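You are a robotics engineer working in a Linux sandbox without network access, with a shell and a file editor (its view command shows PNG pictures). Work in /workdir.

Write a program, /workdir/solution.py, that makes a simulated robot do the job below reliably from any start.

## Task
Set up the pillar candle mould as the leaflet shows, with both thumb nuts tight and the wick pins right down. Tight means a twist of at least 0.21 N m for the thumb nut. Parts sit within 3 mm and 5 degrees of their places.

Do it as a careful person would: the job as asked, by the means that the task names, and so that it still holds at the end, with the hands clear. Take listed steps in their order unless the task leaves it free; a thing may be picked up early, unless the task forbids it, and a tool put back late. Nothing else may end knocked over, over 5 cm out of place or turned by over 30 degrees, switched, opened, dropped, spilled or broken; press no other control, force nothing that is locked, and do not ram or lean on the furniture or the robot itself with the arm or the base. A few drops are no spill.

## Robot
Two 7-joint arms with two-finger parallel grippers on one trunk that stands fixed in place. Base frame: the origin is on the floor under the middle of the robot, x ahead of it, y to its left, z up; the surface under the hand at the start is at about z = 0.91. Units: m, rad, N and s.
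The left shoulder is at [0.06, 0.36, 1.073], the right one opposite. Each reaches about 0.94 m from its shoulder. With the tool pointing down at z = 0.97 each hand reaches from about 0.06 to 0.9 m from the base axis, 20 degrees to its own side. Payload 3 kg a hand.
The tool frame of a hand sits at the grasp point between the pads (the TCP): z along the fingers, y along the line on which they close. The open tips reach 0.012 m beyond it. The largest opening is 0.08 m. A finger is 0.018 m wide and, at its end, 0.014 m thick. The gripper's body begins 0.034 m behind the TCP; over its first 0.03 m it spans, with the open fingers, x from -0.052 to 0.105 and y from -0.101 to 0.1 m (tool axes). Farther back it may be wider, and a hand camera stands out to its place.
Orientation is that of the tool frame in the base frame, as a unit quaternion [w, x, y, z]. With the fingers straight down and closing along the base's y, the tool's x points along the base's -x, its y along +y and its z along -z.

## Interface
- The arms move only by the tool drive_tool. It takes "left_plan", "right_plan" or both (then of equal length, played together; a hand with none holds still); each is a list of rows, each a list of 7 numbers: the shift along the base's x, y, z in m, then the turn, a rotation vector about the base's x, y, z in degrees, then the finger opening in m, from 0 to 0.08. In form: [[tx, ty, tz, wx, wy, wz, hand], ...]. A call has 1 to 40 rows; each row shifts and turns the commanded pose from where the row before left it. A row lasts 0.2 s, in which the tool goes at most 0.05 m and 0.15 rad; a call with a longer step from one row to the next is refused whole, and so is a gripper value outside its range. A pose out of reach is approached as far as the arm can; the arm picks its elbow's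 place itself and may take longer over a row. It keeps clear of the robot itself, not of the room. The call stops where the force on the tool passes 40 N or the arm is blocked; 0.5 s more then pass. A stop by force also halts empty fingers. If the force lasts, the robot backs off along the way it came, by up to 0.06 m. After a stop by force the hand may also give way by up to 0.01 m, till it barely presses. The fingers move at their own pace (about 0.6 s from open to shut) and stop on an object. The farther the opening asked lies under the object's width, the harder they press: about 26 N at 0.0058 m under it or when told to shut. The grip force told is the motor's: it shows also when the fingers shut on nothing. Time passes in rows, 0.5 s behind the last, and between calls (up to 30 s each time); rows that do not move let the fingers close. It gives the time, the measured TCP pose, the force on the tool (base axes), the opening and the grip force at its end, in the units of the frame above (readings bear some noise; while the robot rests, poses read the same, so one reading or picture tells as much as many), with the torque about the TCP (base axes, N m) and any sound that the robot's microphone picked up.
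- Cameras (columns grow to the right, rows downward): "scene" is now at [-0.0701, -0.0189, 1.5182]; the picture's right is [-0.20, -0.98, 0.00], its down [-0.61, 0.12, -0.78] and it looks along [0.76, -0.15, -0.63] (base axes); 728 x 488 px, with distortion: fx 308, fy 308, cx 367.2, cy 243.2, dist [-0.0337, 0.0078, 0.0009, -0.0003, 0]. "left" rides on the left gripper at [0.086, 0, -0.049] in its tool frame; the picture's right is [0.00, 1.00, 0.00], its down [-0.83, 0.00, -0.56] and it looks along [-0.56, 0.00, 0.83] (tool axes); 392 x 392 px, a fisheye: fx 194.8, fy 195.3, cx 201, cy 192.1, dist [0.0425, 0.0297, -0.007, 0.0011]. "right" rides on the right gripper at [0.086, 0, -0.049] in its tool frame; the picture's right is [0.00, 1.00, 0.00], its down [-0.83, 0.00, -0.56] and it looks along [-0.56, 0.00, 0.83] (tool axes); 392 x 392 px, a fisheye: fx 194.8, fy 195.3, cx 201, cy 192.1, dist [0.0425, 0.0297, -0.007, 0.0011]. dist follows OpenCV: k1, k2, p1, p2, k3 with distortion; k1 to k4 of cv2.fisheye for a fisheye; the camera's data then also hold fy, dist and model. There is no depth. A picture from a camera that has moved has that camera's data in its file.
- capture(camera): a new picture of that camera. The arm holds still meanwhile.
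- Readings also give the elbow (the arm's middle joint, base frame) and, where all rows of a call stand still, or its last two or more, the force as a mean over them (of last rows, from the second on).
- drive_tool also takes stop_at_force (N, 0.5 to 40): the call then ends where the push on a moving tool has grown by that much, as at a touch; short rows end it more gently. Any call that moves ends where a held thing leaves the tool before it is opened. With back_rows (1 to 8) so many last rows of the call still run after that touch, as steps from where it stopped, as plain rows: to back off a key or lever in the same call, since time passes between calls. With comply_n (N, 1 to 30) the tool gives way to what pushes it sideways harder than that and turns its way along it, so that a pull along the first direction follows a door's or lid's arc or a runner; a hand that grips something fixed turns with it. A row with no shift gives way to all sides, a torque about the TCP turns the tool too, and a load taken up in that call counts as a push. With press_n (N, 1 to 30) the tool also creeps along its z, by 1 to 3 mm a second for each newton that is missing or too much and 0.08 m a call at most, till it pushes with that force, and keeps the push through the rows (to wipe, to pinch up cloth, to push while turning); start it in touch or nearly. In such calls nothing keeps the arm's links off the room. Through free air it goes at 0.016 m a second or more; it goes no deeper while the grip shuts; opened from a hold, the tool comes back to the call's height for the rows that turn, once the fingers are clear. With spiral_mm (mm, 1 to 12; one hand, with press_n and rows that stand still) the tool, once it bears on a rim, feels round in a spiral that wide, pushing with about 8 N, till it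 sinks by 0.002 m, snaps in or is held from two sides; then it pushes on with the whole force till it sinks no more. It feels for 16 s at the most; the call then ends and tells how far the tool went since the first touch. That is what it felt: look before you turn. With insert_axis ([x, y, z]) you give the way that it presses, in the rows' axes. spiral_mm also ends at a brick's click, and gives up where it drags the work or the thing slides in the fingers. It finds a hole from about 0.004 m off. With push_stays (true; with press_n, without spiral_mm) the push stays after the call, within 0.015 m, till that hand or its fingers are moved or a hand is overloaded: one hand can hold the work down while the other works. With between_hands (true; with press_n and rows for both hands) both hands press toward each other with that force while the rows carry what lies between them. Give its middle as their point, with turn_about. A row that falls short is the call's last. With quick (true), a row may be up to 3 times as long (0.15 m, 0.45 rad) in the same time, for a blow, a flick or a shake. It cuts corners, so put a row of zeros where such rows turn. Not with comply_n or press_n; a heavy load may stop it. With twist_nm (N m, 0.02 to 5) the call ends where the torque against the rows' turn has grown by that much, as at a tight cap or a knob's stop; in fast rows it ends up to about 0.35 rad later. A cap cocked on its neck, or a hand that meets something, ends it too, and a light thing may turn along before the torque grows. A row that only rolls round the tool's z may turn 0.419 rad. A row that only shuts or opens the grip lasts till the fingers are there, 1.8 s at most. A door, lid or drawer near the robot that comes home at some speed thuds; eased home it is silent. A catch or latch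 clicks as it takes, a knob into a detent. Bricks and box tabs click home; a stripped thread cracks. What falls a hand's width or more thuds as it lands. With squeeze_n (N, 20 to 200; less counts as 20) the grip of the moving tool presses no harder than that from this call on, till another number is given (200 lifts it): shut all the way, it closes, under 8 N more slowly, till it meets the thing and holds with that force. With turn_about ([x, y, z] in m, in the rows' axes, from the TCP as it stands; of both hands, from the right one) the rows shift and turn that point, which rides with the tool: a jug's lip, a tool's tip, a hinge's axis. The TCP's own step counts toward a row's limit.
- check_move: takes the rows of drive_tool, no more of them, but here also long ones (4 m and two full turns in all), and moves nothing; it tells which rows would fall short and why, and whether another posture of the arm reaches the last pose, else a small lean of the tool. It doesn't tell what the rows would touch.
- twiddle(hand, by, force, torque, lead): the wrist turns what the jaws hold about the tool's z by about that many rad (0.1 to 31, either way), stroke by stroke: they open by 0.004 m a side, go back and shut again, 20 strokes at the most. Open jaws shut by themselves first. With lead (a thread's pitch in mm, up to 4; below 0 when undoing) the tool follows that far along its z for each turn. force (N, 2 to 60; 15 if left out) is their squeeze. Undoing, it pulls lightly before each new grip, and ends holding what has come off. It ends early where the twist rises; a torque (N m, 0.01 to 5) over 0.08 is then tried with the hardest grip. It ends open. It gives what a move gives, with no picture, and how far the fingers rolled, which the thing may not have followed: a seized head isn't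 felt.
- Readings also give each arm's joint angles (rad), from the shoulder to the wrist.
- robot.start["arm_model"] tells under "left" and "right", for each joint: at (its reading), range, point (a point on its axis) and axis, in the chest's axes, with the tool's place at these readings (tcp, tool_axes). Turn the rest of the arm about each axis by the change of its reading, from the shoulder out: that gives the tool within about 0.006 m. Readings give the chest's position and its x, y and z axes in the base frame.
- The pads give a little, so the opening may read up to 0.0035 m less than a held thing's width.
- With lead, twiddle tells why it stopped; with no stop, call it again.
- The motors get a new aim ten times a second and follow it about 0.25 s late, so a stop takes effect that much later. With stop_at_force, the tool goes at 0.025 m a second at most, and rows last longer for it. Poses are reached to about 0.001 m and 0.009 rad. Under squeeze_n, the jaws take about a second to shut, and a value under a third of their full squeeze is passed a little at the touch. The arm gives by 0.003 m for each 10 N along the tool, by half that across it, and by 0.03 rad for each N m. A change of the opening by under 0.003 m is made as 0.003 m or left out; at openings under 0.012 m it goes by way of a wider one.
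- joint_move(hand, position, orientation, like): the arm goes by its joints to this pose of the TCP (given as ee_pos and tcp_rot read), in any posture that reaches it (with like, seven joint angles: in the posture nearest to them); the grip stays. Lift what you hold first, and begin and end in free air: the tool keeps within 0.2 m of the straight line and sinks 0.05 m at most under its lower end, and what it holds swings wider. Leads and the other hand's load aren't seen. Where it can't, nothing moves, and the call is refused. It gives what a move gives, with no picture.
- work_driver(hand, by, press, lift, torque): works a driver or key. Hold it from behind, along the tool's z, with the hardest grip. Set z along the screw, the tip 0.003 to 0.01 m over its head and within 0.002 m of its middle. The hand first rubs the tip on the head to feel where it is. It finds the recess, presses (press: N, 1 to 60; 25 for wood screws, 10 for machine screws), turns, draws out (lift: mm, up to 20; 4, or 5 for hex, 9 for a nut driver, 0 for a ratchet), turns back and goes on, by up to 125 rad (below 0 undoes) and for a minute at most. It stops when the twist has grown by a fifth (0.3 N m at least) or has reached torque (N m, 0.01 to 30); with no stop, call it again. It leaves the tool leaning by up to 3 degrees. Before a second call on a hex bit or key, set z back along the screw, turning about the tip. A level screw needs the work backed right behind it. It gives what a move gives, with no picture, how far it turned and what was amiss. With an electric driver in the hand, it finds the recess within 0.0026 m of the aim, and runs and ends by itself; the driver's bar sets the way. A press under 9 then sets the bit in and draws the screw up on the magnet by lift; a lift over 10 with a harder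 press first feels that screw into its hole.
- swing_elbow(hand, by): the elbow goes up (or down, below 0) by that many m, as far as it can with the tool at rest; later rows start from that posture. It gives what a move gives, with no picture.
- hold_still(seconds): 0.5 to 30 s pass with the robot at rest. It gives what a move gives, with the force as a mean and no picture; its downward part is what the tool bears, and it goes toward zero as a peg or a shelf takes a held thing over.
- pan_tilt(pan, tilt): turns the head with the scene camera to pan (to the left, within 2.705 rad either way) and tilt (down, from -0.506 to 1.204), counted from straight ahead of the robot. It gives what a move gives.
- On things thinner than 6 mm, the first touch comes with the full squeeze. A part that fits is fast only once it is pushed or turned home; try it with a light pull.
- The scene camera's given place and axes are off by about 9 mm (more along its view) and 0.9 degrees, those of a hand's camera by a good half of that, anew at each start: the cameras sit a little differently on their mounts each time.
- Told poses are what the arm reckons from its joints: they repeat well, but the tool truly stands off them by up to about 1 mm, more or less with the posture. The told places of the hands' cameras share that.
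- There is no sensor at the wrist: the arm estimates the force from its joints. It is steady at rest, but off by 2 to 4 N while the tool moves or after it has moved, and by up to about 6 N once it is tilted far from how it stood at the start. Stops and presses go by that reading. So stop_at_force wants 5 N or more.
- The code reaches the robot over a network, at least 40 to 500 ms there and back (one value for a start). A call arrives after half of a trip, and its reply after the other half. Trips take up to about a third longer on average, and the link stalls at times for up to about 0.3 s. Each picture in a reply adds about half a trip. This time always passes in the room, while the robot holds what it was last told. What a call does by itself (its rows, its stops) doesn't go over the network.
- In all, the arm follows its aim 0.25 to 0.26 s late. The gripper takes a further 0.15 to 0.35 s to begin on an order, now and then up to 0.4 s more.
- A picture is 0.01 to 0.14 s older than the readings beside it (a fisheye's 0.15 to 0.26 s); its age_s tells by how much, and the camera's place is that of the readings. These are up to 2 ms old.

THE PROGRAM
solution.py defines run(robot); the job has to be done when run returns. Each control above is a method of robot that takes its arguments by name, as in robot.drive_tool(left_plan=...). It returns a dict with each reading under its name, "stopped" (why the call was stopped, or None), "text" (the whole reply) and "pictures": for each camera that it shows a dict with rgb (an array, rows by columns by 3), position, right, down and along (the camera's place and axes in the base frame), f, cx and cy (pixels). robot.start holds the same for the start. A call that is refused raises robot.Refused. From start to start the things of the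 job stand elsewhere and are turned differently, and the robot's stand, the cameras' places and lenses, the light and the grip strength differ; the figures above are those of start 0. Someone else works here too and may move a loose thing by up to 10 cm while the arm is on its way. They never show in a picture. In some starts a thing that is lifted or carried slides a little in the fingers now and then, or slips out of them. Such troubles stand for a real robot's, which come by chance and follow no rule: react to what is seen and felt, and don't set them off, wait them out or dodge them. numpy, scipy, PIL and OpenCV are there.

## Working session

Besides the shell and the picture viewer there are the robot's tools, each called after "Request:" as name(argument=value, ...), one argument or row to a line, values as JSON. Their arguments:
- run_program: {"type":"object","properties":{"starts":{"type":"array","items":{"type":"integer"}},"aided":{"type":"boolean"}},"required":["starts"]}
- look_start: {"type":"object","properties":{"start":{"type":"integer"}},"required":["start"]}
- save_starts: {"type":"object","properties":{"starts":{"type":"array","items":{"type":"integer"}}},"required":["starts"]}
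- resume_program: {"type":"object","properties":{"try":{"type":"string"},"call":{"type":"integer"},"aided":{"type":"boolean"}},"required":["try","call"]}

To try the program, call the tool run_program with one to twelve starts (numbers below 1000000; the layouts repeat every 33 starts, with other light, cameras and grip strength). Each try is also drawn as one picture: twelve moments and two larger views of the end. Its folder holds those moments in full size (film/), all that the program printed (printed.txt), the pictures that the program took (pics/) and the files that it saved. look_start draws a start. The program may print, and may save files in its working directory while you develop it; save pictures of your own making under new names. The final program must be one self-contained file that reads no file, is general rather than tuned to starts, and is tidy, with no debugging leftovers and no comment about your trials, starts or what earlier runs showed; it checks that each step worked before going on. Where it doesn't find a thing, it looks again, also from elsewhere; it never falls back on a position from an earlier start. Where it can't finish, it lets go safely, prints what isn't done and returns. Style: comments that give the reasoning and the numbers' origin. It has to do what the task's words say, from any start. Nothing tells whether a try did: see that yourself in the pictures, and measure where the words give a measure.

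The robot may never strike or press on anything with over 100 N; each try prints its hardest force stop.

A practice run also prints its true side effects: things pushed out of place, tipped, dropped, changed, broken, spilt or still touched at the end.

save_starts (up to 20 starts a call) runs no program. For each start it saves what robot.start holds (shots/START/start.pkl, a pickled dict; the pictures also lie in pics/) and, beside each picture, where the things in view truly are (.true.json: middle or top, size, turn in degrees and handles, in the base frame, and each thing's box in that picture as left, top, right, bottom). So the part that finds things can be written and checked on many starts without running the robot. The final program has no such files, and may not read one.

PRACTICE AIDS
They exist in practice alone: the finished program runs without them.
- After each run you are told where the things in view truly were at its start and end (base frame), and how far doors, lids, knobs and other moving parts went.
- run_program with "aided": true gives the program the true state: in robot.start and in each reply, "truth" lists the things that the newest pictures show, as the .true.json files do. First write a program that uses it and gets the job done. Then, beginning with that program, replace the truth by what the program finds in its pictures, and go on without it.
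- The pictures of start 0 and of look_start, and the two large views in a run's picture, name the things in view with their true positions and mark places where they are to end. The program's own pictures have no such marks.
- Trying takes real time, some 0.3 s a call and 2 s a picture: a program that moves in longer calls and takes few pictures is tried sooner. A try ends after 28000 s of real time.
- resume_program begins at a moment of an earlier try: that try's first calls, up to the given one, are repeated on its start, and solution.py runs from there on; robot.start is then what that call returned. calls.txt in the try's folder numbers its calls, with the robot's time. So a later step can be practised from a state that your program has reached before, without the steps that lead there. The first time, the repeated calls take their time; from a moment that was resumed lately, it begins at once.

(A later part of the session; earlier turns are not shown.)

```bash
cd /workdir; cat src/30_motion.py src/40_bench.py
```

```text
# ---------------------------------------------------------------------------------------------
# Moving.  A pose is x, y, z, yaw, lean, roll; lean raises the camera's side of the hand.
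# ---------------------------------------------------------------------------------------------
SHOULDER = {"left": np.array([0.06, 0.36, 1.073]), "right": np.array([0.06, -0.36, 1.073])}
DOWN = np.diag([-1.0, 1.0, -1.0])                  # the tool's axes with the fingers straight down
UP, YAW = np.eye(6)[2:4]
YAW_RANGE = 152                                    # either way from middle_yaw; the last joint has 164
WRIST_REACH = 0.712                                # from the shoulder to the wrist, elbow nearly straight
LINK_RADIUS = 0.06
OVERHEAD = TABLE + STUD_HEIGHT + 0.015             # only the leaflet stands taller than this


def tool_axes(pose):
    return Rotation.from_euler("ZYX", pose[3:], degrees=True).as_matrix() @ DOWN


def middle_yaw(side, point):
    """The yaw at which the last joint is in the middle of its range: the hands sit at 45 degrees on it."""
    return heading(point[:3] - SHOULDER[side]) + (45 if side == "right" else -45)


def pose_of(side, point, axes):
    angles = Rotation.from_matrix(axes @ DOWN).as_euler("ZYX", degrees=True)
    middle = middle_yaw(side, point)
    return np.array([*point, middle + wrap(angles[0] - middle), *angles[1:]])


def wrist_of(side, pose, axes):
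    """The middle of the wrist's hinge, and its axis: 0.207 behind the TCP and 0.088 aside (arm model)."""
    back = pose[:3] - 0.207 * axes[:, 2]
    hinge = unit(np.cross(Z, back - SHOULDER[side]))
    return back - 0.088 * unit(np.cross(axes[:, 2], hinge)), hinge


def spare_reach(side, pose):
    return WRIST_REACH - np.linalg.norm(wrist_of(side, pose, tool_axes(pose))[0] - SHOULDER[side])


def wrist_allows(side, pose):
    """A strong lean takes from the last joint's range, and towards the shoulder it folds the hand onto the forearm."""
    inward = tool_axes(pose)[:, 2] @ unit((SHOULDER[side] - pose[:3]) * [1, 1, 0])
    outward_lean = np.degrees(np.arcsin(-inward))
    sideways = np.sqrt(max(pose[4] ** 2 - outward_lean ** 2, 0))
    return outward_lean > -42 and abs(pose[3] - middle_yaw(side, pose)) <= YAW_RANGE + 6 - max(sideways - 35, 0)


def hold_of(part, point, axes):
    """A part's place and axes in the frame of a tool at this point and with these axes."""
    return (part.p - point) @ axes, axes.T @ part.R


def drawn_in(side, pose, by):
    return pose + by * np.append(unit((SHOULDER[side] - pose[:3]) * [1, 1, 0]), [0, 0, 0])


def within_reach(side, pose):
    """The pose, drawn in towards the shoulder as far as the arm's length demands."""
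    for _ in range(3):
        pose = drawn_in(side, pose, max(-spare_reach(side, pose), 0))
    return pose


def load_box(part, hold):
    skin = part.moved(*hold).cloud()[:, :3]
    return tuple(np.stack([skin.min(0), skin.max(0)], 1).ravel())


def clearance(side, pose, boxes, balls):
    """The least gap between the room (balls, and the worktop) and the hand (boxes) or forearm."""
    axes, boxes = tool_axes(pose), np.array(boxes)
    centres, halves = (boxes[:, 1::2] + boxes[:, ::2]) / 2, (boxes[:, 1::2] - boxes[:, ::2]) / 2
    lows = pose[2] + centres @ axes[2] - halves @ abs(axes[2])
    gaps = [lows[:len(HAND_BODY)].min() - TABLE]
    balls = balls[balls[:, 2] + balls[:, 3] > lows.min()]      # what lies under the fingertips is not in the way
    near = balls[np.linalg.norm(balls[:, :2] - pose[:2], axis=1) < 0.2]
    if len(near):
        q = abs(((near[:, :3] - pose[:3]) @ axes)[:, None] - centres) - halves
        gaps.append(((np.linalg.norm(np.maximum(q, 0), axis=2) + np.minimum(q.max(2), 0)).min(1) - near[:, 3]).min())
    wrist, hinge = wrist_of(side, pose, axes)
    inward, back = unit(SHOULDER[side] - wrist), pose[:3] - 0.207 * axes[:, 2]
    links = np.array([back, (back + wrist) / 2] + [wrist + a * inward + b * hinge for a in (0, 0.08, 0.16) for b in (-0.06, 0, 0.06)])
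    gaps.append(links[:, 2].min() - LINK_RADIUS - TABLE)
    high = balls[balls[:, 2] > links[:, 2].min() - LINK_RADIUS - 0.03]
    if len(high):
        gaps.append(np.linalg.norm(high[:, None, :3] - links, axis=2).min() - LINK_RADIUS)
    return min(gaps)


def steps_between(start, end, stride, degrees=7.5):
    """Poses after start up to end; a row may go 0.05 m and 8.6 degrees."""
    count = int(np.ceil(max(np.linalg.norm((end - start)[:3]) / stride, np.linalg.norm((end - start)[3:]) / degrees, 1)))
    return list(np.linspace(start, end, count + 1)[1:])


class Mishap(Exception):
    """A step did not go as meant: it is time to look where everything is."""

    def __init__(self, what, lost=None):
        super().__init__(what)
        self.lost = lost           # the part, if any, that may be anywhere now


class GiveUp(Exception):
    """The job cannot go on."""


class Arm:
    def __init__(self, robot, side):
        self.robot, self.side = robot, side
        self.mount = np.zeros(6)                   # the camera's offset from its told seat; found by fit
        self.held, self.hold = None, None          # the part in the fingers; its place and axes in the tool frame
        self.read(robot.start)
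        self.aim, self.opening = self.pose, float(np.clip(self.width, 0, 0.08))

    def read(self, reply):
        w, *xyz = reply[f"{self.side}_tcp_rot"]
        self.pose = pose_of(self.side, np.array(reply[f"{self.side}_ee_pos"]), Rotation.from_quat([*xyz, w]).as_matrix())
        self.width, self.twist = reply[f"{self.side}_width"], reply[f"{self.side}_wrist_torque"][2]
        if self.held:
            self.carry(tool_axes(self.pose))

    def carry(self, axes):
        self.held.p, self.held.R = self.pose[:3] + axes @ self.hold[0], axes @ self.hold[1]

    def boxes(self):
        """The hand with what it holds."""
        if not self.held:
            return HAND_BODY + finger_boxes(self.opening)
        return HAND_BODY + finger_boxes(self.width) + [load_box(self.held, self.hold)]

    def follow(self, poses, opening=None, degrees=8.4, **options):
        """Drive through poses, a row each where that is allowed.  False where the robot stopped or fell short."""
        self.opening = self.opening if opening is None else float(opening)
        poses = [p for a, b in zip([self.aim] + poses, poses) for p in steps_between(a, b, 0.049, degrees)]
        for first in range(0, len(poses), 40):
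            chain = [self.aim] + poses[first:first + 40]
            rows = [[*(b - a)[:3], *Rotation.from_matrix(tool_axes(b) @ tool_axes(a).T).as_rotvec(degrees=True), self.opening]
                    for a, b in zip(chain, chain[1:])]
            reply = self.robot.drive_tool(**{f"{self.side}_plan": np.round(rows, 6).tolist()}, **options)
            self.read(reply)
            short = bool(reply["stopped"]) or "out of reach" in reply["text"]
            self.aim = self.pose if short else chain[-1]       # the robot, too, takes up again from where it stands
            if self.held and (self.width < self.held.width - 0.007 or "left the tool" in reply["text"]):
                part, self.held = self.held, None
                raise Mishap(f"the {part.name} slipped out of the fingers", part)
            if short:
                return False
        return True

    def go(self, pose, stride=0.04, rest=0, opening=None, **options):
        return self.follow(steps_between(self.aim, pose, stride) + [pose] * rest, opening, **options)

    def fingers(self, opening, **options):
        """The first row lasts until the fingers are there; the others let them settle."""
        self.follow([self.aim] * 3, opening, **options)

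    def feel(self, pose, stride, force):
        """Go to pose unless something is in the way.  The force is only an estimate, so a first stop may be false."""
        return any(self.go(pose, stride, rest=2, stop_at_force=force) or np.linalg.norm((self.pose - pose)[:3]) < 0.002 for _ in range(2))

    def spin(self, degrees, rest=0):
        """Turn about the tool's own axis, which a row may do by 24 degrees."""
        self.follow([self.aim + degrees * YAW] * (1 + rest), degrees=23)

    def settle(self, pose):
        """Friction in the joints leaves the tool up to 1 mm and half a degree short: aim past the pose."""
        for _ in range(4):
            miss = pose - self.pose
            if np.linalg.norm(miss[:3]) < 0.00035 and np.linalg.norm(miss[3:]) < 0.2:
                break
            self.go(self.aim + (0.7 if np.linalg.norm(miss[:3]) < 0.001 else 1.0) * miss, stride=0.01, rest=2)

    def look(self):
        """A picture; the last move has to have ended at rest, as the picture is up to 0.26 s old."""
        view = View(self.robot.capture(camera=self.side)["pictures"][self.side], self.pose[:3], self.width, self.mount)
        if self.held:
            self.carry(view.tool)
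        return view

    def travel(self, pose, balls, opening=None):
        """Up, across and down to pose, by the lowest of a few routes that is clear."""
        def lowest(at):
            return min(np.array(np.meshgrid(b[0:2], b[2:4], b[4:6])).reshape(3, -1).T.dot(tool_axes(at)[2]).min() for b in boxes)

        def leg(corners, stride):
            return [within_reach(self.side, p) for a, b in zip(corners, corners[1:]) if abs(b - a).max() > 1e-4
                    for p in steps_between(a, b, stride)]

        def margin(corners):
            return min(clearance(self.side, p, boxes, balls) for p in leg(corners, 0.035) + corners[-1:])

        boxes, routes = self.boxes(), []
        base = max(OVERHEAD - min(lowest(self.aim), lowest(pose)), min(self.aim[2], pose[2]))
        for height in base + np.array([0, 0.04, 0.08]):
            start, end = (within_reach(self.side, np.array([*p[:2], max(p[2], height), *p[3:]])) for p in (self.aim, pose))
            # Drawn in towards the shoulder, the hand is off the leaflet and can turn whatever its lean.
            routes += [[start, drawn_in(self.side, start, by), drawn_in(self.side, end, by), end] for by in (0, 0.06, 0.12, 0.2)]
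        route = next((r for r in routes if margin(r) > 0.01), None) or max(routes, key=margin)
        up, down = (leg(ends, 0.025) for ends in ([self.aim, np.array([*self.aim[:2], *route[0][2:]])],
                                                  [np.array([*pose[:2], *route[-1][2:]]), pose]))
        # The arm follows a row late, so a row's rest keeps it from cutting the corners.
        if up and not self.follow(up + up[-1:]):
            raise Mishap("the hand was stopped on its way up")
        self.follow(leg(route, 0.04) + route[-1:] * 2 + down + [pose] * 2, opening)
        if np.linalg.norm((self.pose - pose)[:3]) > 0.015:
            raise Mishap("the hand did not get where it was sent")


# ---------------------------------------------------------------------------------------------
# Knowing where everything is
# ---------------------------------------------------------------------------------------------
# Viewpoints 0.26 m over the worktop.  They face all ways, which shows up the cameras' offsets.
LOOKOUTS = {"left": [(0.58, 0.10, 1.18, -110, 10, 0), (0.70, 0.10, 1.17, -195, 30, 0)],
            "right": [(0.60, -0.42, 1.18, 0, 0, 0), (0.63, -0.20, 1.18, 5, 0, 0), (0.58, 0.0, 1.18, 20, 0, 0),
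                      (0.62, 0.0, 1.17, 120, 15, 0), (0.68, 0.0, 1.17, 205, 30, 0), (0.74, -0.20, 1.17, 190, 30, 0),
                      (0.72, -0.42, 1.17, 175, 30, 0)]}
MORE_LOOKOUTS = [(0.55, -0.50, 1.14, 90, 25, 0), (0.72, -0.45, 1.14, 90, 20, 0), (0.55, -0.25, 1.14, 90, 25, 0),
                 (0.70, -0.18, 1.14, -60, 20, 0), (0.55, 0.0, 1.14, -60, 25, 0), (0.68, 0.02, 1.14, -60, 20, 0)]
# The left hand waits high up and ahead: drawn back, its elbow would swing out towards the wall.
PARK = {"left": np.array([0.46, 0.34, 1.42, -40, 0, 0.0]), "right": np.array([0.36, -0.42, 1.24, 40, 0, 0.0])}
FOUND = 0.66                                       # a look-alike has at most half to two thirds of a part's outline
SEEN = 0.5                                         # a part is where it was thought if this share of it shows
GONE = 0.3                                         # chance alone finds up to this share


def motions_of(thing):
    return SLIDE_AND_TURN if thing.has_heading else SLIDE


def refined(views, thing, scene, reaches=(6, 4, 2.5, 2), motions=None):
    """A copy of a thing, fitted to the views amid the rest of the scene."""
    copy, lying_pin = thing.moved(thing.p), thing.kind == "pin" and thing.tilt > 80 and motions is None
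    motions = SLIDE if lying_pin else motions_of(thing) if motions is None else motions
    fit(views, [([copy], motions)], [other for other in scene if other is not thing] + [copy], reaches)
    if lying_pin:
        turn_to_shaft(views, copy, 12)
    return copy


def joint_support(things):
    return sum(thing.support * thing.sighted for thing in things) / max(sum(thing.sighted for thing in things), 1)


def settle_on(wanted, options, known):
    """Let wanted things become the best of the options that show well and are no other thing; give those."""
    found = []
    for option in sorted(options, key=lambda option: -option.support):
        thing = next((t for t in wanted if t.size == option.size and t not in found), None)
        alike = found + [other for other in known if other.kind == option.kind]
        if thing and option.support > FOUND and all(np.linalg.norm(option.middle - other.middle) > 0.02 for other in alike):
            thing.become(option)
            found.append(thing)
    note('identify', wanted[0].name, ' '.join(f'{o.support:.2f}/{o.sighted:.0f}t{o.tilt:.0f}' + '*' * any(o.p is t.p for t in found) for o in sorted(options, key=lambda o: -o.support)[:len(wanted) + 3]))
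    return found


def resting_options(views, wanted, grid, known, tilts):
    """Fitted guesses at the wanted things (all of one colour), resting on the worktop at these tilts."""
    guesses = []
    for tilt in tilts:
        pattern = wanted[len(wanted) // 2].resting(turn(X, tilt))
        for _, guess in seek(views, pattern, grid, known, 2 * len(wanted) + 1):
            if guess.kind == "tube":               # told apart by their width alone
                guesses += [tube.centred(guess.middle).resting(guess.R) for tube in wanted]
            elif guess.kind == "pin":
                turn_to_shaft(views, guess, 180)
                guesses.append(guess)
            else:                                  # the two ends of the plate differ, and those of a lying part
                guesses += [guess.centred(guess.middle, turn(Z, yaw) @ guess.R)
                            for yaw in ((0, 180) if guess.kind == "plate" or tilt == 90 else (0,))]
    return [refined(views, guess, known, (7, 4, 2.5, 2)) for guess in guesses]


def perched_options(views, part, grid, known, rivals):
    """Fitted guesses at a part that rests on other things, at any height and tilt, away from its rivals."""
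< truncated lines 278-279 >
...rid, rivals, 2)]
    tilts = (25, 50, 90, 135) if part.solids[0].round else (15,)
    turns = [np.eye(3), turn(X, 180)] + [turn(turn(Z, yaw) @ X, tilt) for tilt in tilts for yaw in range(0, 360, 45)]
    options = [refined(views, guess.centred(guess.middle, R @ guess.R), known, (9, 6, 4), ANY_MOTION)
               for _, guess in sorted(spots, key=lambda spot: -spot[0])[:4] for R in turns]
    options = [refined(views, option, known, (4, 2.5, 2, 2), ANY_MOTION) for option in sorted(options, key=lambda o: -o.support)[:12]]
    return [option for option in options if option.heights()[0] > TABLE - 0.004]


class Bench:
    """The arms, and all that is known of the things on the worktop."""

    def __init__(self, robot):
        self.arms = {side: Arm(robot, side) for side in SHOULDER}
        self.hand = self.arms["right"]             # the one that assembles
        self.busy = self.hand                      # the one that moved last
        self.plate, self.bar, self.holder = Thing("plate"), Thing("bar"), Thing("holder")
        self.cones, self.tubes = ([Thing(kind, size) for size in SIZES] for kind in ("cone", "tube"))
        self.nuts, self.pins = [Thing("nut") for _ in STUD_AT], [Thing("pin") for _ in SIZES]
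        self.order = self.cones + self.tubes + [self.bar] + self.nuts + self.pins      # the leaflet's
        for parts, height in ((self.cones, CONE_SEAT), (self.tubes, TUBE_SEAT), (self.pins, PIN_SEAT)):
            for part, size in zip(parts, SIZES):
                part.seat = np.array([POCKET_AT[size], 0, height])
        self.bar.seat = np.array([0, 0, BAR_SEAT])
        for nut, x in zip(self.nuts, STUD_AT):
            nut.seat = np.array([x, 0, NUT_SEAT + THREAD])
        self.scene = []                            # everything whose place is known
        self.stack = [self.plate]                  # the plate and what has been put on it
        self.grid = Map()

    def balls(self, without=()):
        return np.vstack([thing.cloud() for thing in self.scene if thing not in without])

    def loose(self):
        return [part for part in self.order if part in self.scene and part not in self.stack and part.kind != "pin"]

    def seated(self, part):
        return part.moved(self.plate.world(part.seat), self.plate.R)

    def add_to_stack(self, part):
        part.become(self.seated(part))
        self.stack.append(part)
        if part.kind in ("cone", "pin"):           # it hides the rim of its hole
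            (self.plate if part.kind == "cone" else self.bar).rims.pop(part.seat[0], None)

    def forget(self, thing):
        self.scene = [other for other in self.scene if other is not thing]
        self.stack = [other for other in self.stack if other is not thing or other is self.plate]

    def park(self, arm):
        if np.linalg.norm((arm.aim - PARK[arm.side])[:3]) > 0.02:
            arm.travel(PARK[arm.side], self.balls([arm.held]))

    def use(self, arm):
        """The arms take turns over the worktop."""
        if arm is not self.busy:
            self.park(self.busy)
            self.busy = arm

    @staticmethod
    def tour(arm, poses):
        """Pictures from poses that lie so high that nothing needs to be known of the things."""
        views = []
        for pose in poses:
            arm.go(np.array(pose, float), rest=2, opening=0.08)
            views.append(arm.look())
        return views

    def look_from(self, arm, poses):
        """Pictures from the poses, raised as far as the things demand and drawn in as far as the arm does."""
        self.use(arm)
        views, balls = [], self.balls()
        for wish in np.array(poses, float):
            for pose in (within_reach(arm.side, wish + rise * UP) for rise in (0, 0.03, 0.06, 0.1, 0.14)):
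                if clearance(arm.side, pose, HAND_BODY + finger_boxes(0.08), balls) > 0.015:
                    arm.travel(pose, balls, 0.08)
                    views.append(arm.look())
                    break
        return views

    def look_round(self, arm, point, height):
        """Four pictures of a place, from all round."""
        point = np.append(point[:2], height)
        return self.look_from(arm, [(*point, middle_yaw(arm.side, point) + yaw, lean, 0)
                                    for yaw, lean in ((135, 20), (55, 10), (-25, -10), (-115, 15))])

    def survey(self):
        """Find every thing, and with them the true seats of both hand cameras."""
        left, right = self.arms["left"], self.arms["right"]
        mounts = [left.mount, right.mount]
        views = [View(arm.robot.start["pictures"][arm.side], arm.pose[:3], arm.width, arm.mount) for arm in (left, right)]
        views += self.tour(left, LOOKOUTS["left"])
        left.go(PARK["left"])
        views += self.tour(right, LOOKOUTS["right"])
        marks = []
        for thing in self.cones + [self.bar, self.holder]:     # bold colours show even through a cm of error
            marks += [guess for score, guess in seek(views, thing, self.grid, marks) if score > 0.4]
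        fit(views, [([mark], motions_of(mark)) for mark in marks], marks, (14, 10, 7, 5, 3, 2), mounts)
        self.grid.find_top(views)
        if self.find_all(views):
            views += self.tour(right, MORE_LOOKOUTS)
            if missing := self.find_all(views):
                raise GiveUp("I cannot find the " + ", ".join(missing))
        views += self.look_round(right, self.plate.p, OVERHEAD + 0.025)                # it takes every part
        parts = [thing for thing in self.scene if thing.kind != "leaflet"]
        fit(views, [([thing], motions_of(thing)) for thing in parts], self.scene, (4, 3, 2, 2), mounts)
        note('mounts', left.mount, right.mount)

    def find_all(self, views, fallen=False):
        """Add to the scene what the views show; give the names of what is still missing."""
        missing = []
        if not any(thing.kind == "leaflet" for thing in self.scene):
            leaflet = find_leaflet(views)
            self.scene += [leaflet] if leaflet else []
            missing += [] if leaflet else ["leaflet"]
        for things in [[cone] for cone in self.cones] + [[self.bar], [self.holder], [self.plate], self.nuts, self.tubes, self.pins]:
            if wanted := [thing for thing in things if thing not in self.scene]:
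                kind = things[0].kind
                tilts = (0,) * (kind != "pin") + FALLEN.get(kind, ()) * fallen
                options = resting_options(views, wanted, self.grid, self.scene, tilts)
                if kind == "pin" and self.holder in self.scene:
                    pins = [Thing("pin", None, self.holder.world(foot), self.holder.R @ turn(Z, 90)) for foot in PINS_IN_HOLDER]
                    options += [refined(views, pin, self.scene) for pin in pins]
                self.scene += settle_on(wanted, options, self.scene)
            for part in things:
                if fallen and part in self.order and part not in self.scene:
                    self.find_perched(views, part)
            missing += [thing.name for thing in things if thing not in self.scene]
        return missing

    def find_perched(self, views, part):
        """A part that is not on the worktop may have fallen onto its own seat, or else onto the other things."""
        seat = self.seated(part)
        on_seat = refined(views, seat, self.scene, (3, 2, 2), SLIDE)
        rivals = [thing for thing in self.scene if thing not in self.stack or thing.kind == part.kind]
        options = perched_options(views, part, self.grid, self.scene, rivals) + [refined(views, seat, self.scene, motions=ANY_MOTION)]
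        self.scene += settle_on([part], [option for option in options if option.sighted > 50], self.scene)
        # A fit that is free to tilt always does a little better than the truth.
        enough = max(SEEN, part.support - 0.15) if part in self.scene else SEEN
        note('seat?', part.name, on_seat.support, on_seat.sighted, (on_seat.p - seat.p) * 1000, enough)
        if on_seat.support > enough and on_seat.sighted > 50 and np.linalg.norm(on_seat.p - seat.p) < 0.002:
            self.scene += [part] * (part not in self.scene)
            self.add_to_stack(part)

    def find_again(self, arm):
        """Look about, first round the hand and then everywhere, for whatever is not where it was thought."""
        views, missing = [], ["plate"]
        for poses in (None, LOOKOUTS["right"], MORE_LOOKOUTS):
            views += self.look_from(self.hand, poses) if poses else self.look_round(arm, arm.pose, 1.13)
            if not self.find_stack(views):
                continue
            self.review(views)
            unknown = [part for part in self.order if part not in self.scene]
            missing = self.find_all(views, fallen=True)
            for part in unknown:   # how a part lies shows only from close by
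                if part in self.scene:
                    side = "right" if np.linalg.norm(part.middle - SHOULDER["right"]) < 0.85 else "left"
                    close = self.look_round(self.arms[side], part.middle, part.heights()[1] + 0.04)
                    self.forget(part)
                    missing = self.find_all(close, fallen=True)
                    views += close
            if not missing:
                return
        raise GiveUp("I cannot find the " + ", ".join(missing))

    def review(self, views):
        """Forget the things that the views should show but do not, and correct the places of the loose ones."""
        for thing in [thing for thing in self.scene if thing.kind != "leaflet" and not self.is_pinned(thing)]:
            on_seat = thing in self.stack
            copy = refined(views, thing, self.scene, (4, 2.5, 2), LIFT if on_seat else None)
            if copy.sighted > 30 and copy.support < (GONE if on_seat else SEEN):
                note('gone', thing.name, copy.support, copy.sighted)
                self.forget(thing)
            elif copy.support > FOUND and copy.sighted > 50 and not on_seat:
                thing.become(copy)

    def is_pinned(self, thing):
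        """The plate, and a part on it that a later one holds in place, can only move with the whole stack."""
        later = {"cone": "tube", "tube": "bar", "bar": "nut"}.get(thing.kind)
        return thing is self.plate or (thing in self.stack and any(
            other.kind == later and other.size in (None, thing.size) for other in self.stack))

    def fitted_stack(self, views, copies, leaders, reaches):
        """Fit copies of the stack's parts as one body, going by the leaders; give them and their support."""
        others = [thing for thing in self.scene if thing not in self.stack]
        leaders = [copies[self.stack.index(leader)] for leader in leaders]
        before = leaders[0].moved(leaders[0].p)
        fit(views, [(leaders, SLIDE_AND_TURN)], others + copies, reaches)
        return [copy if copy in leaders else copy.carried(before, leaders[0]) for copy in copies], joint_support(leaders)

    def find_stack(self, views):
        """Find the plate with all that is on it: where it was, or else from where its boldest part shows."""
        anchor = self.bar if self.bar in self.stack else self.stack[:2][-1]
        guesses = [anchor]
        for attempt in range(2):
            copies, support = max((self.fitted_stack(views, [thing.carried(anchor, guess) for thing in self.stack], self.stack, (9, 6, 4, 2.5, 2))
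                                   for guess in guesses), key=lambda result: result[1])
            note('find stack', support, (copies[0].p - self.plate.p) * 1000, heading((copies[0].R @ self.plate.R.T)[:, 0]))
            if support > SEEN:
                for thing, copy in zip(self.stack, copies):
                    thing.become(copy)
                return True
            if not attempt and sum(copy.sighted for copy in copies) < 30:              # it is out of sight
                return True
            guesses = [guess.centred(guess.middle, turn(Z, yaw) @ guess.R) for _, guess in seek(views, anchor, self.grid, [], 2)
                       for yaw in ((0, 180) if anchor.has_heading else range(-48, 49, 8))]
            guesses = [guess for guess in guesses if guess.R[:, 0] @ anchor.R[:, 0] > 0]
        return False

    def sight_stack(self, view, leaders=None):
        """Bring the stack's place up to date.  Seen from the hand's present posture, the arm's errors cancel."""
        leaders = leaders or self.stack
        for reaches in ((6, 4, 2.5, 2), (20, 12, 7, 4, 2)):
            copies, support = self.fitted_stack([view], [thing.moved(thing.p) for thing in self.stack], leaders, reaches)
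            note('stack', (copies[0].p - self.plate.p)[:2] * 1000, heading((copies[0].R @ self.plate.R.T)[:, 0]), support, sum(c.sighted for c in copies))
            if support > 0.45:
                for thing, copy in zip(self.stack, copies):
                    thing.become(copy)
                return
        if sum(copy.sighted for copy in copies) > 30:
            raise Mishap("the plate is not where it was")

    def free_places(self, part, pattern):
        """Copies of the pattern on bare worktop, for a part: first those that are far from all else and easy to reach."""
        others = [thing for thing in self.scene if thing is not part]
        leaflet = next(thing for thing in others if thing.kind == "leaflet")
        taken = np.zeros_like(self.grid.top)
        for thing in others:
            cells = np.round((thing.cloud()[:, :2] - self.grid.xy[0, 0]) / CELL).astype(np.int32)
            cv2.fillConvexPoly(taken, cv2.convexHull(cells), 1)
        gap = CELL * cv2.distanceTransform(1 - taken, cv2.DIST_L2, 5)
        gap = np.minimum(gap, self.grid.distance(self.plate) - 0.03)               # the hand has to work there
        # No further right or back than the things have shown the worktop to be flat; 1 cm in from its edges.
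        flat = self.grid.top & (self.grid.xy[..., 1] > min(thing.p[1] for thing in others)) & (self.grid.xy[..., 0] < leaflet.p[0] - 0.02)
        gap = np.minimum(gap, 3 * (CELL * cv2.distanceTransform(flat.astype(np.uint8), cv2.DIST_L2, 5) - 0.01))
        spots, options = self.grid.xy[::8, ::8].reshape(-1, 2), []
        for yaw in range(0, 1 if not pattern.has_heading else 360 if pattern.kind == "pin" else 180, 15):
            skin = pattern.centred(np.zeros(3), turn(Z, yaw) @ pattern.R).cloud()[::3, :2]
            least = sample(gap.astype(np.float32), (spots[:, None] + skin - self.grid.xy[0, 0]) / CELL).min(1)
            far = np.linalg.norm(spots - SHOULDER["right"][:2], axis=1)
            merit = np.minimum(least, 0.05) - 0.3 * np.maximum(far - 0.72, 0) - 0.03 * np.linalg.norm(spots - part.p[:2], axis=1)
            options += [(m, spot, yaw) for m, spot, room in zip(merit, spots, least) if room > 0.008]
        return (pattern.centred(np.append(spot, pattern.middle[2]), turn(Z, yaw) @ pattern.R)
                for _, spot, yaw in sorted(options, key=lambda option: -option[0]))
```

```bash
cd /workdir; cat src/50_plan.py; cat dev/wrap.py
```

```text
# ---------------------------------------------------------------------------------------------
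# Choosing grasps
# ---------------------------------------------------------------------------------------------
class Grip(NamedTuple):
    tips: float        # the fingertips' height over the part's foot
    squeeze: float     # N
    leans: tuple       # for fitting it, best first; 10 shows the camera a little more of the seat
    entry: float       # how high over its seat the foot first meets what it has to pass


GRIPS = {"cone": Grip(0.0072, 20, (10, 0, 20, -10, 30), PLATE_HEIGHT - CONE_SEAT),     # tips just over the plate
         "tube": Grip(0.057, 30, (10, 0, 20, -10, 30, -20), CONE_HEIGHT - FLANGE_HEIGHT),   # palm just over the rim
         "bar": Grip(0.002, 40, (10, 0, 20, -10), STUD_HEIGHT - BAR_SEAT),
         "nut": Grip(0.002, 30, (0, 10, -10), STUD_HEIGHT - NUT_SEAT - THREAD),
         "pin": Grip(PIN_SHAFT + 0.0015, 30, (10, 0, -10, 20, -20), PIN_SHAFT)}
FERRY_LEANS = (10, 0, 20, 30, -10, -20, 35, 40, 45, 50, 55)      # leaning outwards lengthens the reach
FALLEN_LEANS = (45, 40, 35, 30, 20, 10, 0, -10, -20, -25, -30)   # as far as the worktop may let the hand lean
ROOMY = 0.010          # more clearance than this is no better
SNUG = 0.002           # with less, it pays to make room first
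TIGHT = -0.002         # the least that will do: the hand's boxes are 2 to 4 mm larger than the hand


def opening_for(part, wide):
    """Wide to take a part up, as its place is less sure then; barely open to let go among its neighbours."""
    return min(part.width + (0.015 if part.kind == "pin" else 0.022) * (1 if wide else 0.5), 0.08)


def stands(part):
    """Upright on the worktop or, for a pin, in its holder."""
    return part.tilt < 5 and part.p[2] < TABLE + (0.008 if part.kind == "pin" else 0.002)


class Grasp(NamedTuple):
    room: float        # the hand's clearance
    side: str
    pose: np.ndarray
    hold: tuple


def grasp_pose(part, yaw, lean, along=0.0):
    """The pose that holds a part, along its length by so much, with the fingertips at their height."""
    dip = 0.012 * np.cos(np.radians(lean)) + 0.009 * abs(np.sin(np.radians(lean)))
    point = part.middle + along * part.R[:, 2 if part.solids[0].round else 0]
    if part.tilt > 25:
        return np.array([*point[:2], max(point[2], part.heights()[0] + 0.0015 + dip), yaw, lean, 0])
    if lean > 42:      # at full stretch, hold it with the ends of the pads
        point = point + (0.008 if part.kind == "tube" else 0.003) * turn(Z, yaw) @ X
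    return np.array([*point[:2], point[2] - part.solids[0].centre[2] + GRIPS[part.kind].tips + dip, yaw, lean, 0])


def put_pose(side, hold, place, yaw):
    """The pose at about this yaw that brings a part, so held, to a place; it may be turned where that does not show."""
    axes = place.R @ hold[1].T
    off = yaw - heading(np.cross(axes[:, 1], Z))
    axes = turn(Z, 180 * round(off / 180) if place.has_heading else off) @ axes
    pose = pose_of(side, place.centred(place.middle, axes @ hold[1]).p - axes @ hold[0], axes)
    pose[3] = yaw + wrap(pose[3] - yaw)
    return pose


def yaws_at(side, point, along=None):
    """The yaws that the last joint allows at a point: all round, or the two along a direction."""
    middle = middle_yaw(side, point)
    if along is None:
        return middle + np.arange(-YAW_RANGE, YAW_RANGE + 1, 4.0)
    return middle + wrap(heading(along) - middle + np.array([0, 180]))


def ranked(side, part, poses, hold_at, balls, opening, rise):
    """The grasps at those poses that are within reach and have room, the best first.

    The way straight up counts too, which at full stretch goes on a slant towards the shoulder.
    """
    boxes, options = HAND_BODY + finger_boxes(opening), []
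    balls = balls[np.linalg.norm(balls[:, :2] - poses[0][:2], axis=1) < 0.45]
    for pose in poses:
        spare = min(spare_reach(side, pose), spare_reach(side, pose + rise * UP))
        if spare > 0 and wrist_allows(side, pose):
            bonus = 0.1 * min(spare, 0.03) - 1e-5 * abs(pose[3] - middle_yaw(side, pose))
            options.append((min(clearance(side, pose, boxes, balls), ROOMY), bonus, pose))
    checked = []
    for room, bonus, pose in sorted(options, key=lambda option: -option[0] - option[1]):
        while checked and checked[0][0] >= room + bonus:
            yield checked.pop(0)[1]
        if room >= TIGHT:
            hold = hold_at(pose)
            for height in (0.02, 0.04, 0.065, 0.09, 0.12):
                lifted = within_reach(side, pose + height * UP)
                room = min(room, clearance(side, lifted, boxes, balls))
                if height > 0.05 and np.linalg.norm(lifted[:2] - pose[:2]) > 0.002:
                    room = min(room, clearance(side, lifted, boxes + [load_box(part, hold)], balls) + 0.004)
            if room >= TIGHT:
                checked = sorted(checked + [(room + bonus, Grasp(room, side, pose, hold))], key=lambda option: -option[0])
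    yield from (grasp for _, grasp in checked)


def takes(side, part, lean, balls, along=0.0):
    """The grasps that pick a part up.

    The fingers close level, across the bar and square to the axis of a tilted part.  On a pin in the
    holder they close along the holder, which is the way it leans there, and so set it upright.
    """
    tilted = part.solids[0].round and part.has_heading
    direction = part.R[:, 2] if tilted else part.R[:, 0] if part.kind in ("bar", "pin") else None
    poses = [grasp_pose(part, yaw, lean, along) for yaw in yaws_at(side, part.middle, direction)]
    poses = [pose for pose in poses if all((abs(pose - failed) > [0.01, 0.01, 0.01, 25, 4, 4]).any() for failed in part.failed)]
    if part.tilt > 25:     # the palm must not meet the part itself
        poses = [pose for pose in poses if clearance(side, pose, HAND_BODY, part.cloud()) > 0]
    rise = 0.05 if part.kind == "pin" else 0.02
    return ranked(side, part, poses, lambda pose: hold_of(part, pose[:3], tool_axes(pose)), balls,
                  opening_for(part, True), rise) if poses else iter(())


def best_put(side, hold, place, balls, rise):
    """The best grasp that brings a part, so held, to a place, or None.

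    A pin can swing in the fingers along the hand's x.  With that along the bar, its tip cannot miss the bar.
    """
    if place.has_heading:
        yaws = yaws_at(side, place.middle, np.cross(place.R @ hold[1][1], Z))[:1 if place.kind == "pin" else 2]
    else:
        yaws = yaws_at(side, place.middle, place.R[:, 0] if place.kind == "pin" and abs(hold[1][2, 2]) > 0.9 else None)
    poses = [put_pose(side, hold, place, yaw) for yaw in yaws]
    return next(ranked(side, place, poses, lambda pose: hold, balls, opening_for(place, False), rise), None)


def usual_put(place, lean, balls):
    """The same for the right hand at a part's seat, with the part held in the usual way."""
    pose = grasp_pose(place, heading(place.R[:, 0]), lean)
    return best_put("right", hold_of(place, pose[:3], tool_axes(pose)), place, balls, GRIPS[place.kind].entry + 0.003)


def in_the_way(thing, grasp, opening, margin):
    """Whether the hand would come within margin of a thing, at a grasp or on its way up from it."""
    balls, boxes = thing.cloud() + [0, 0, 0, margin], HAND_BODY + finger_boxes(opening)
    return any(clearance(grasp.side, grasp.pose + rise * UP, boxes, balls) < min(grasp.room, 0) for rise in (0, 0.03, 0.06))


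def best_of(options):
    """Of (room, ...) options, best first: a later one has to win by 1 mm for each place further down."""
    best, best_merit = None, -np.inf
    for rank, option in enumerate(options):
        if ROOMY - 0.001 * rank <= best_merit:
            break
        if option and option[0] - 0.001 * rank > best_merit:
            best, best_merit = option, option[0] - 0.001 * rank
    return best


def direct_plan(part, seated, balls):
    """(room, take, put) for the right hand to fit a part in one go, or None."""
    def option(lean):
        plans = [(take, best_put("right", take.hold, seated, balls, GRIPS[part.kind].entry + 0.003))
                 for take in islice(takes("right", part, lean, balls), 1 if stands(part) else 2)]
        return max(((min(take.room, put.room), take, put) for take, put in plans if put), key=lambda plan: plan[0], default=None)

    return best_of(map(option, GRIPS[part.kind].leans if part.tilt < 25 else FALLEN_LEANS))


def any_grasp(part, balls):
    """(room, take, how the part is let go) to move a part about on the worktop with either hand, or None."""
    sides = sorted(SHOULDER, key=lambda side: np.linalg.norm(part.p - SHOULDER[side]))
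    if part.kind == "pin" or (part.tilt > 25 and part.solids[0].round):
        return righting(sides, part, balls)
    if part.kind == "bar":
        ways = [(lean, along) for along in (0, 0.03, -0.03, 0.06, -0.06) for lean in (10, 0)]
    else:
        ways = [(lean, 0.0) for lean in FERRY_LEANS]
    options = [(abs(lean - 10) + 600 * abs(along), next(takes(side, part, lean, balls, along), None))
               for side in sides for lean, along in ways]
    take = best_of(take for _, take in sorted(options, key=lambda option: option[0]) if take)
    return take and (take.room, take, part.resting(np.eye(3)))


def turned_down(part, hold, goal):
    """(cost, part) for the lean in which to let a held part go on the worktop with its tilt nearest to goal.

    Where the hand would touch first, a light part may drop by 12 mm; a millimetre of that costs a degree.
    """
    options = []
    for lean in np.arange(-55, 66, 2.5):
        pose = np.array([*part.middle, 0, lean, 0])
        place = part.resting(tool_axes(pose) @ hold[1])
        pose[:3] = place.p - tool_axes(pose) @ hold[0]
        fingers = min(pose[2] + np.dot(corner, tool_axes(pose)[2]) for corner in ((0.009, 0, 0.012), (-0.009, 0, 0.012)))
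        drop = max(0.005 - clearance("right", pose, HAND_BODY, np.zeros((0, 4))), TABLE + 0.002 - fingers, 0)
        if drop < (0.002 if part.kind == "tube" else 0.012):
            options.append((abs(place.tilt - goal) + 1000 * drop + 0.02 * abs(lean), place.moved(place.p + drop * Z)))
    return min(options, key=lambda option: option[0], default=(np.inf, None))


def righting(sides, part, balls):
    """Like any_grasp, for a fallen part: the hand leans one way to take it and the other way to let it go.

    That turns it by up to 90 degrees, so one that is upside down goes onto its side first.  A pin
    cannot stand, and is laid down.
    """
    options = []
    for side in sides:
        for along in (0.025, -0.025) if part.kind == "tube" else (0.0,):       # a tube is held near its future top
            for take in (take for lean in FALLEN_LEANS for take in islice(takes(side, part, lean, balls, along), 2)):
                goal = FALLEN["pin"][0] if part.kind == "pin" else 180 if along < 0 else 0
                cost, place = turned_down(part, take.hold, goal)
                options.append((cost + 2000 * max(0.004 - take.room, 0), take, place))
    cost, take, place = min(options, key=lambda option: option[0], default=(np.inf, None, None))
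    return (take.room, take, place) if cost < np.inf else None


# ---- practice wrapper (not part of the final program) ----
import pickle, time, traceback
_run = run
class _Rec:
    def __init__(s, robot): s.r = robot; s.start = robot.start; s.Refused = robot.Refused; s.log = [('start', {}, robot.start)]; s.t = 0; s.truth = robot.start.get('truth', [])
    def __getattr__(s, name):
        def call(**kw):
            o = getattr(s.r, name)(**kw); s.log.append((name, kw, o)); s.t = o.get('t', s.t)
            if name == 'capture': s.truth = o.get('truth', [])
            if o.get('stopped') or 'out of reach' in o.get('text', ''): note('stop', str(o.get('stopped'))[:60], 'REACH' if 'out of reach' in o['text'] else '')
            return o
        return call
_REC = None; _NOTES = []
def note(*a):
    _NOTES.append(f'{_REC.t:6.1f} #{len(_REC.log)-1} ' + ' '.join(np.array2string(x, precision=4, suppress_small=True, separator=',').replace(' ', '') if isinstance(x, np.ndarray) else f'{x:.4g}' if isinstance(x, float) else str(x) for x in a))
def run(robot):
    global _REC
    _REC = _Rec(robot)
    try: _run(_REC)
    except Exception: note(traceback.format_exc()); print(traceback.format_exc()[-600:])
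    finally:
        if type(robot).__name__ != 'Fake':
            pickle.dump(_REC.log, open('log.pkl', 'wb')); open('notes.txt', 'w').write('\n'.join(_NOTES) + '\n')
```

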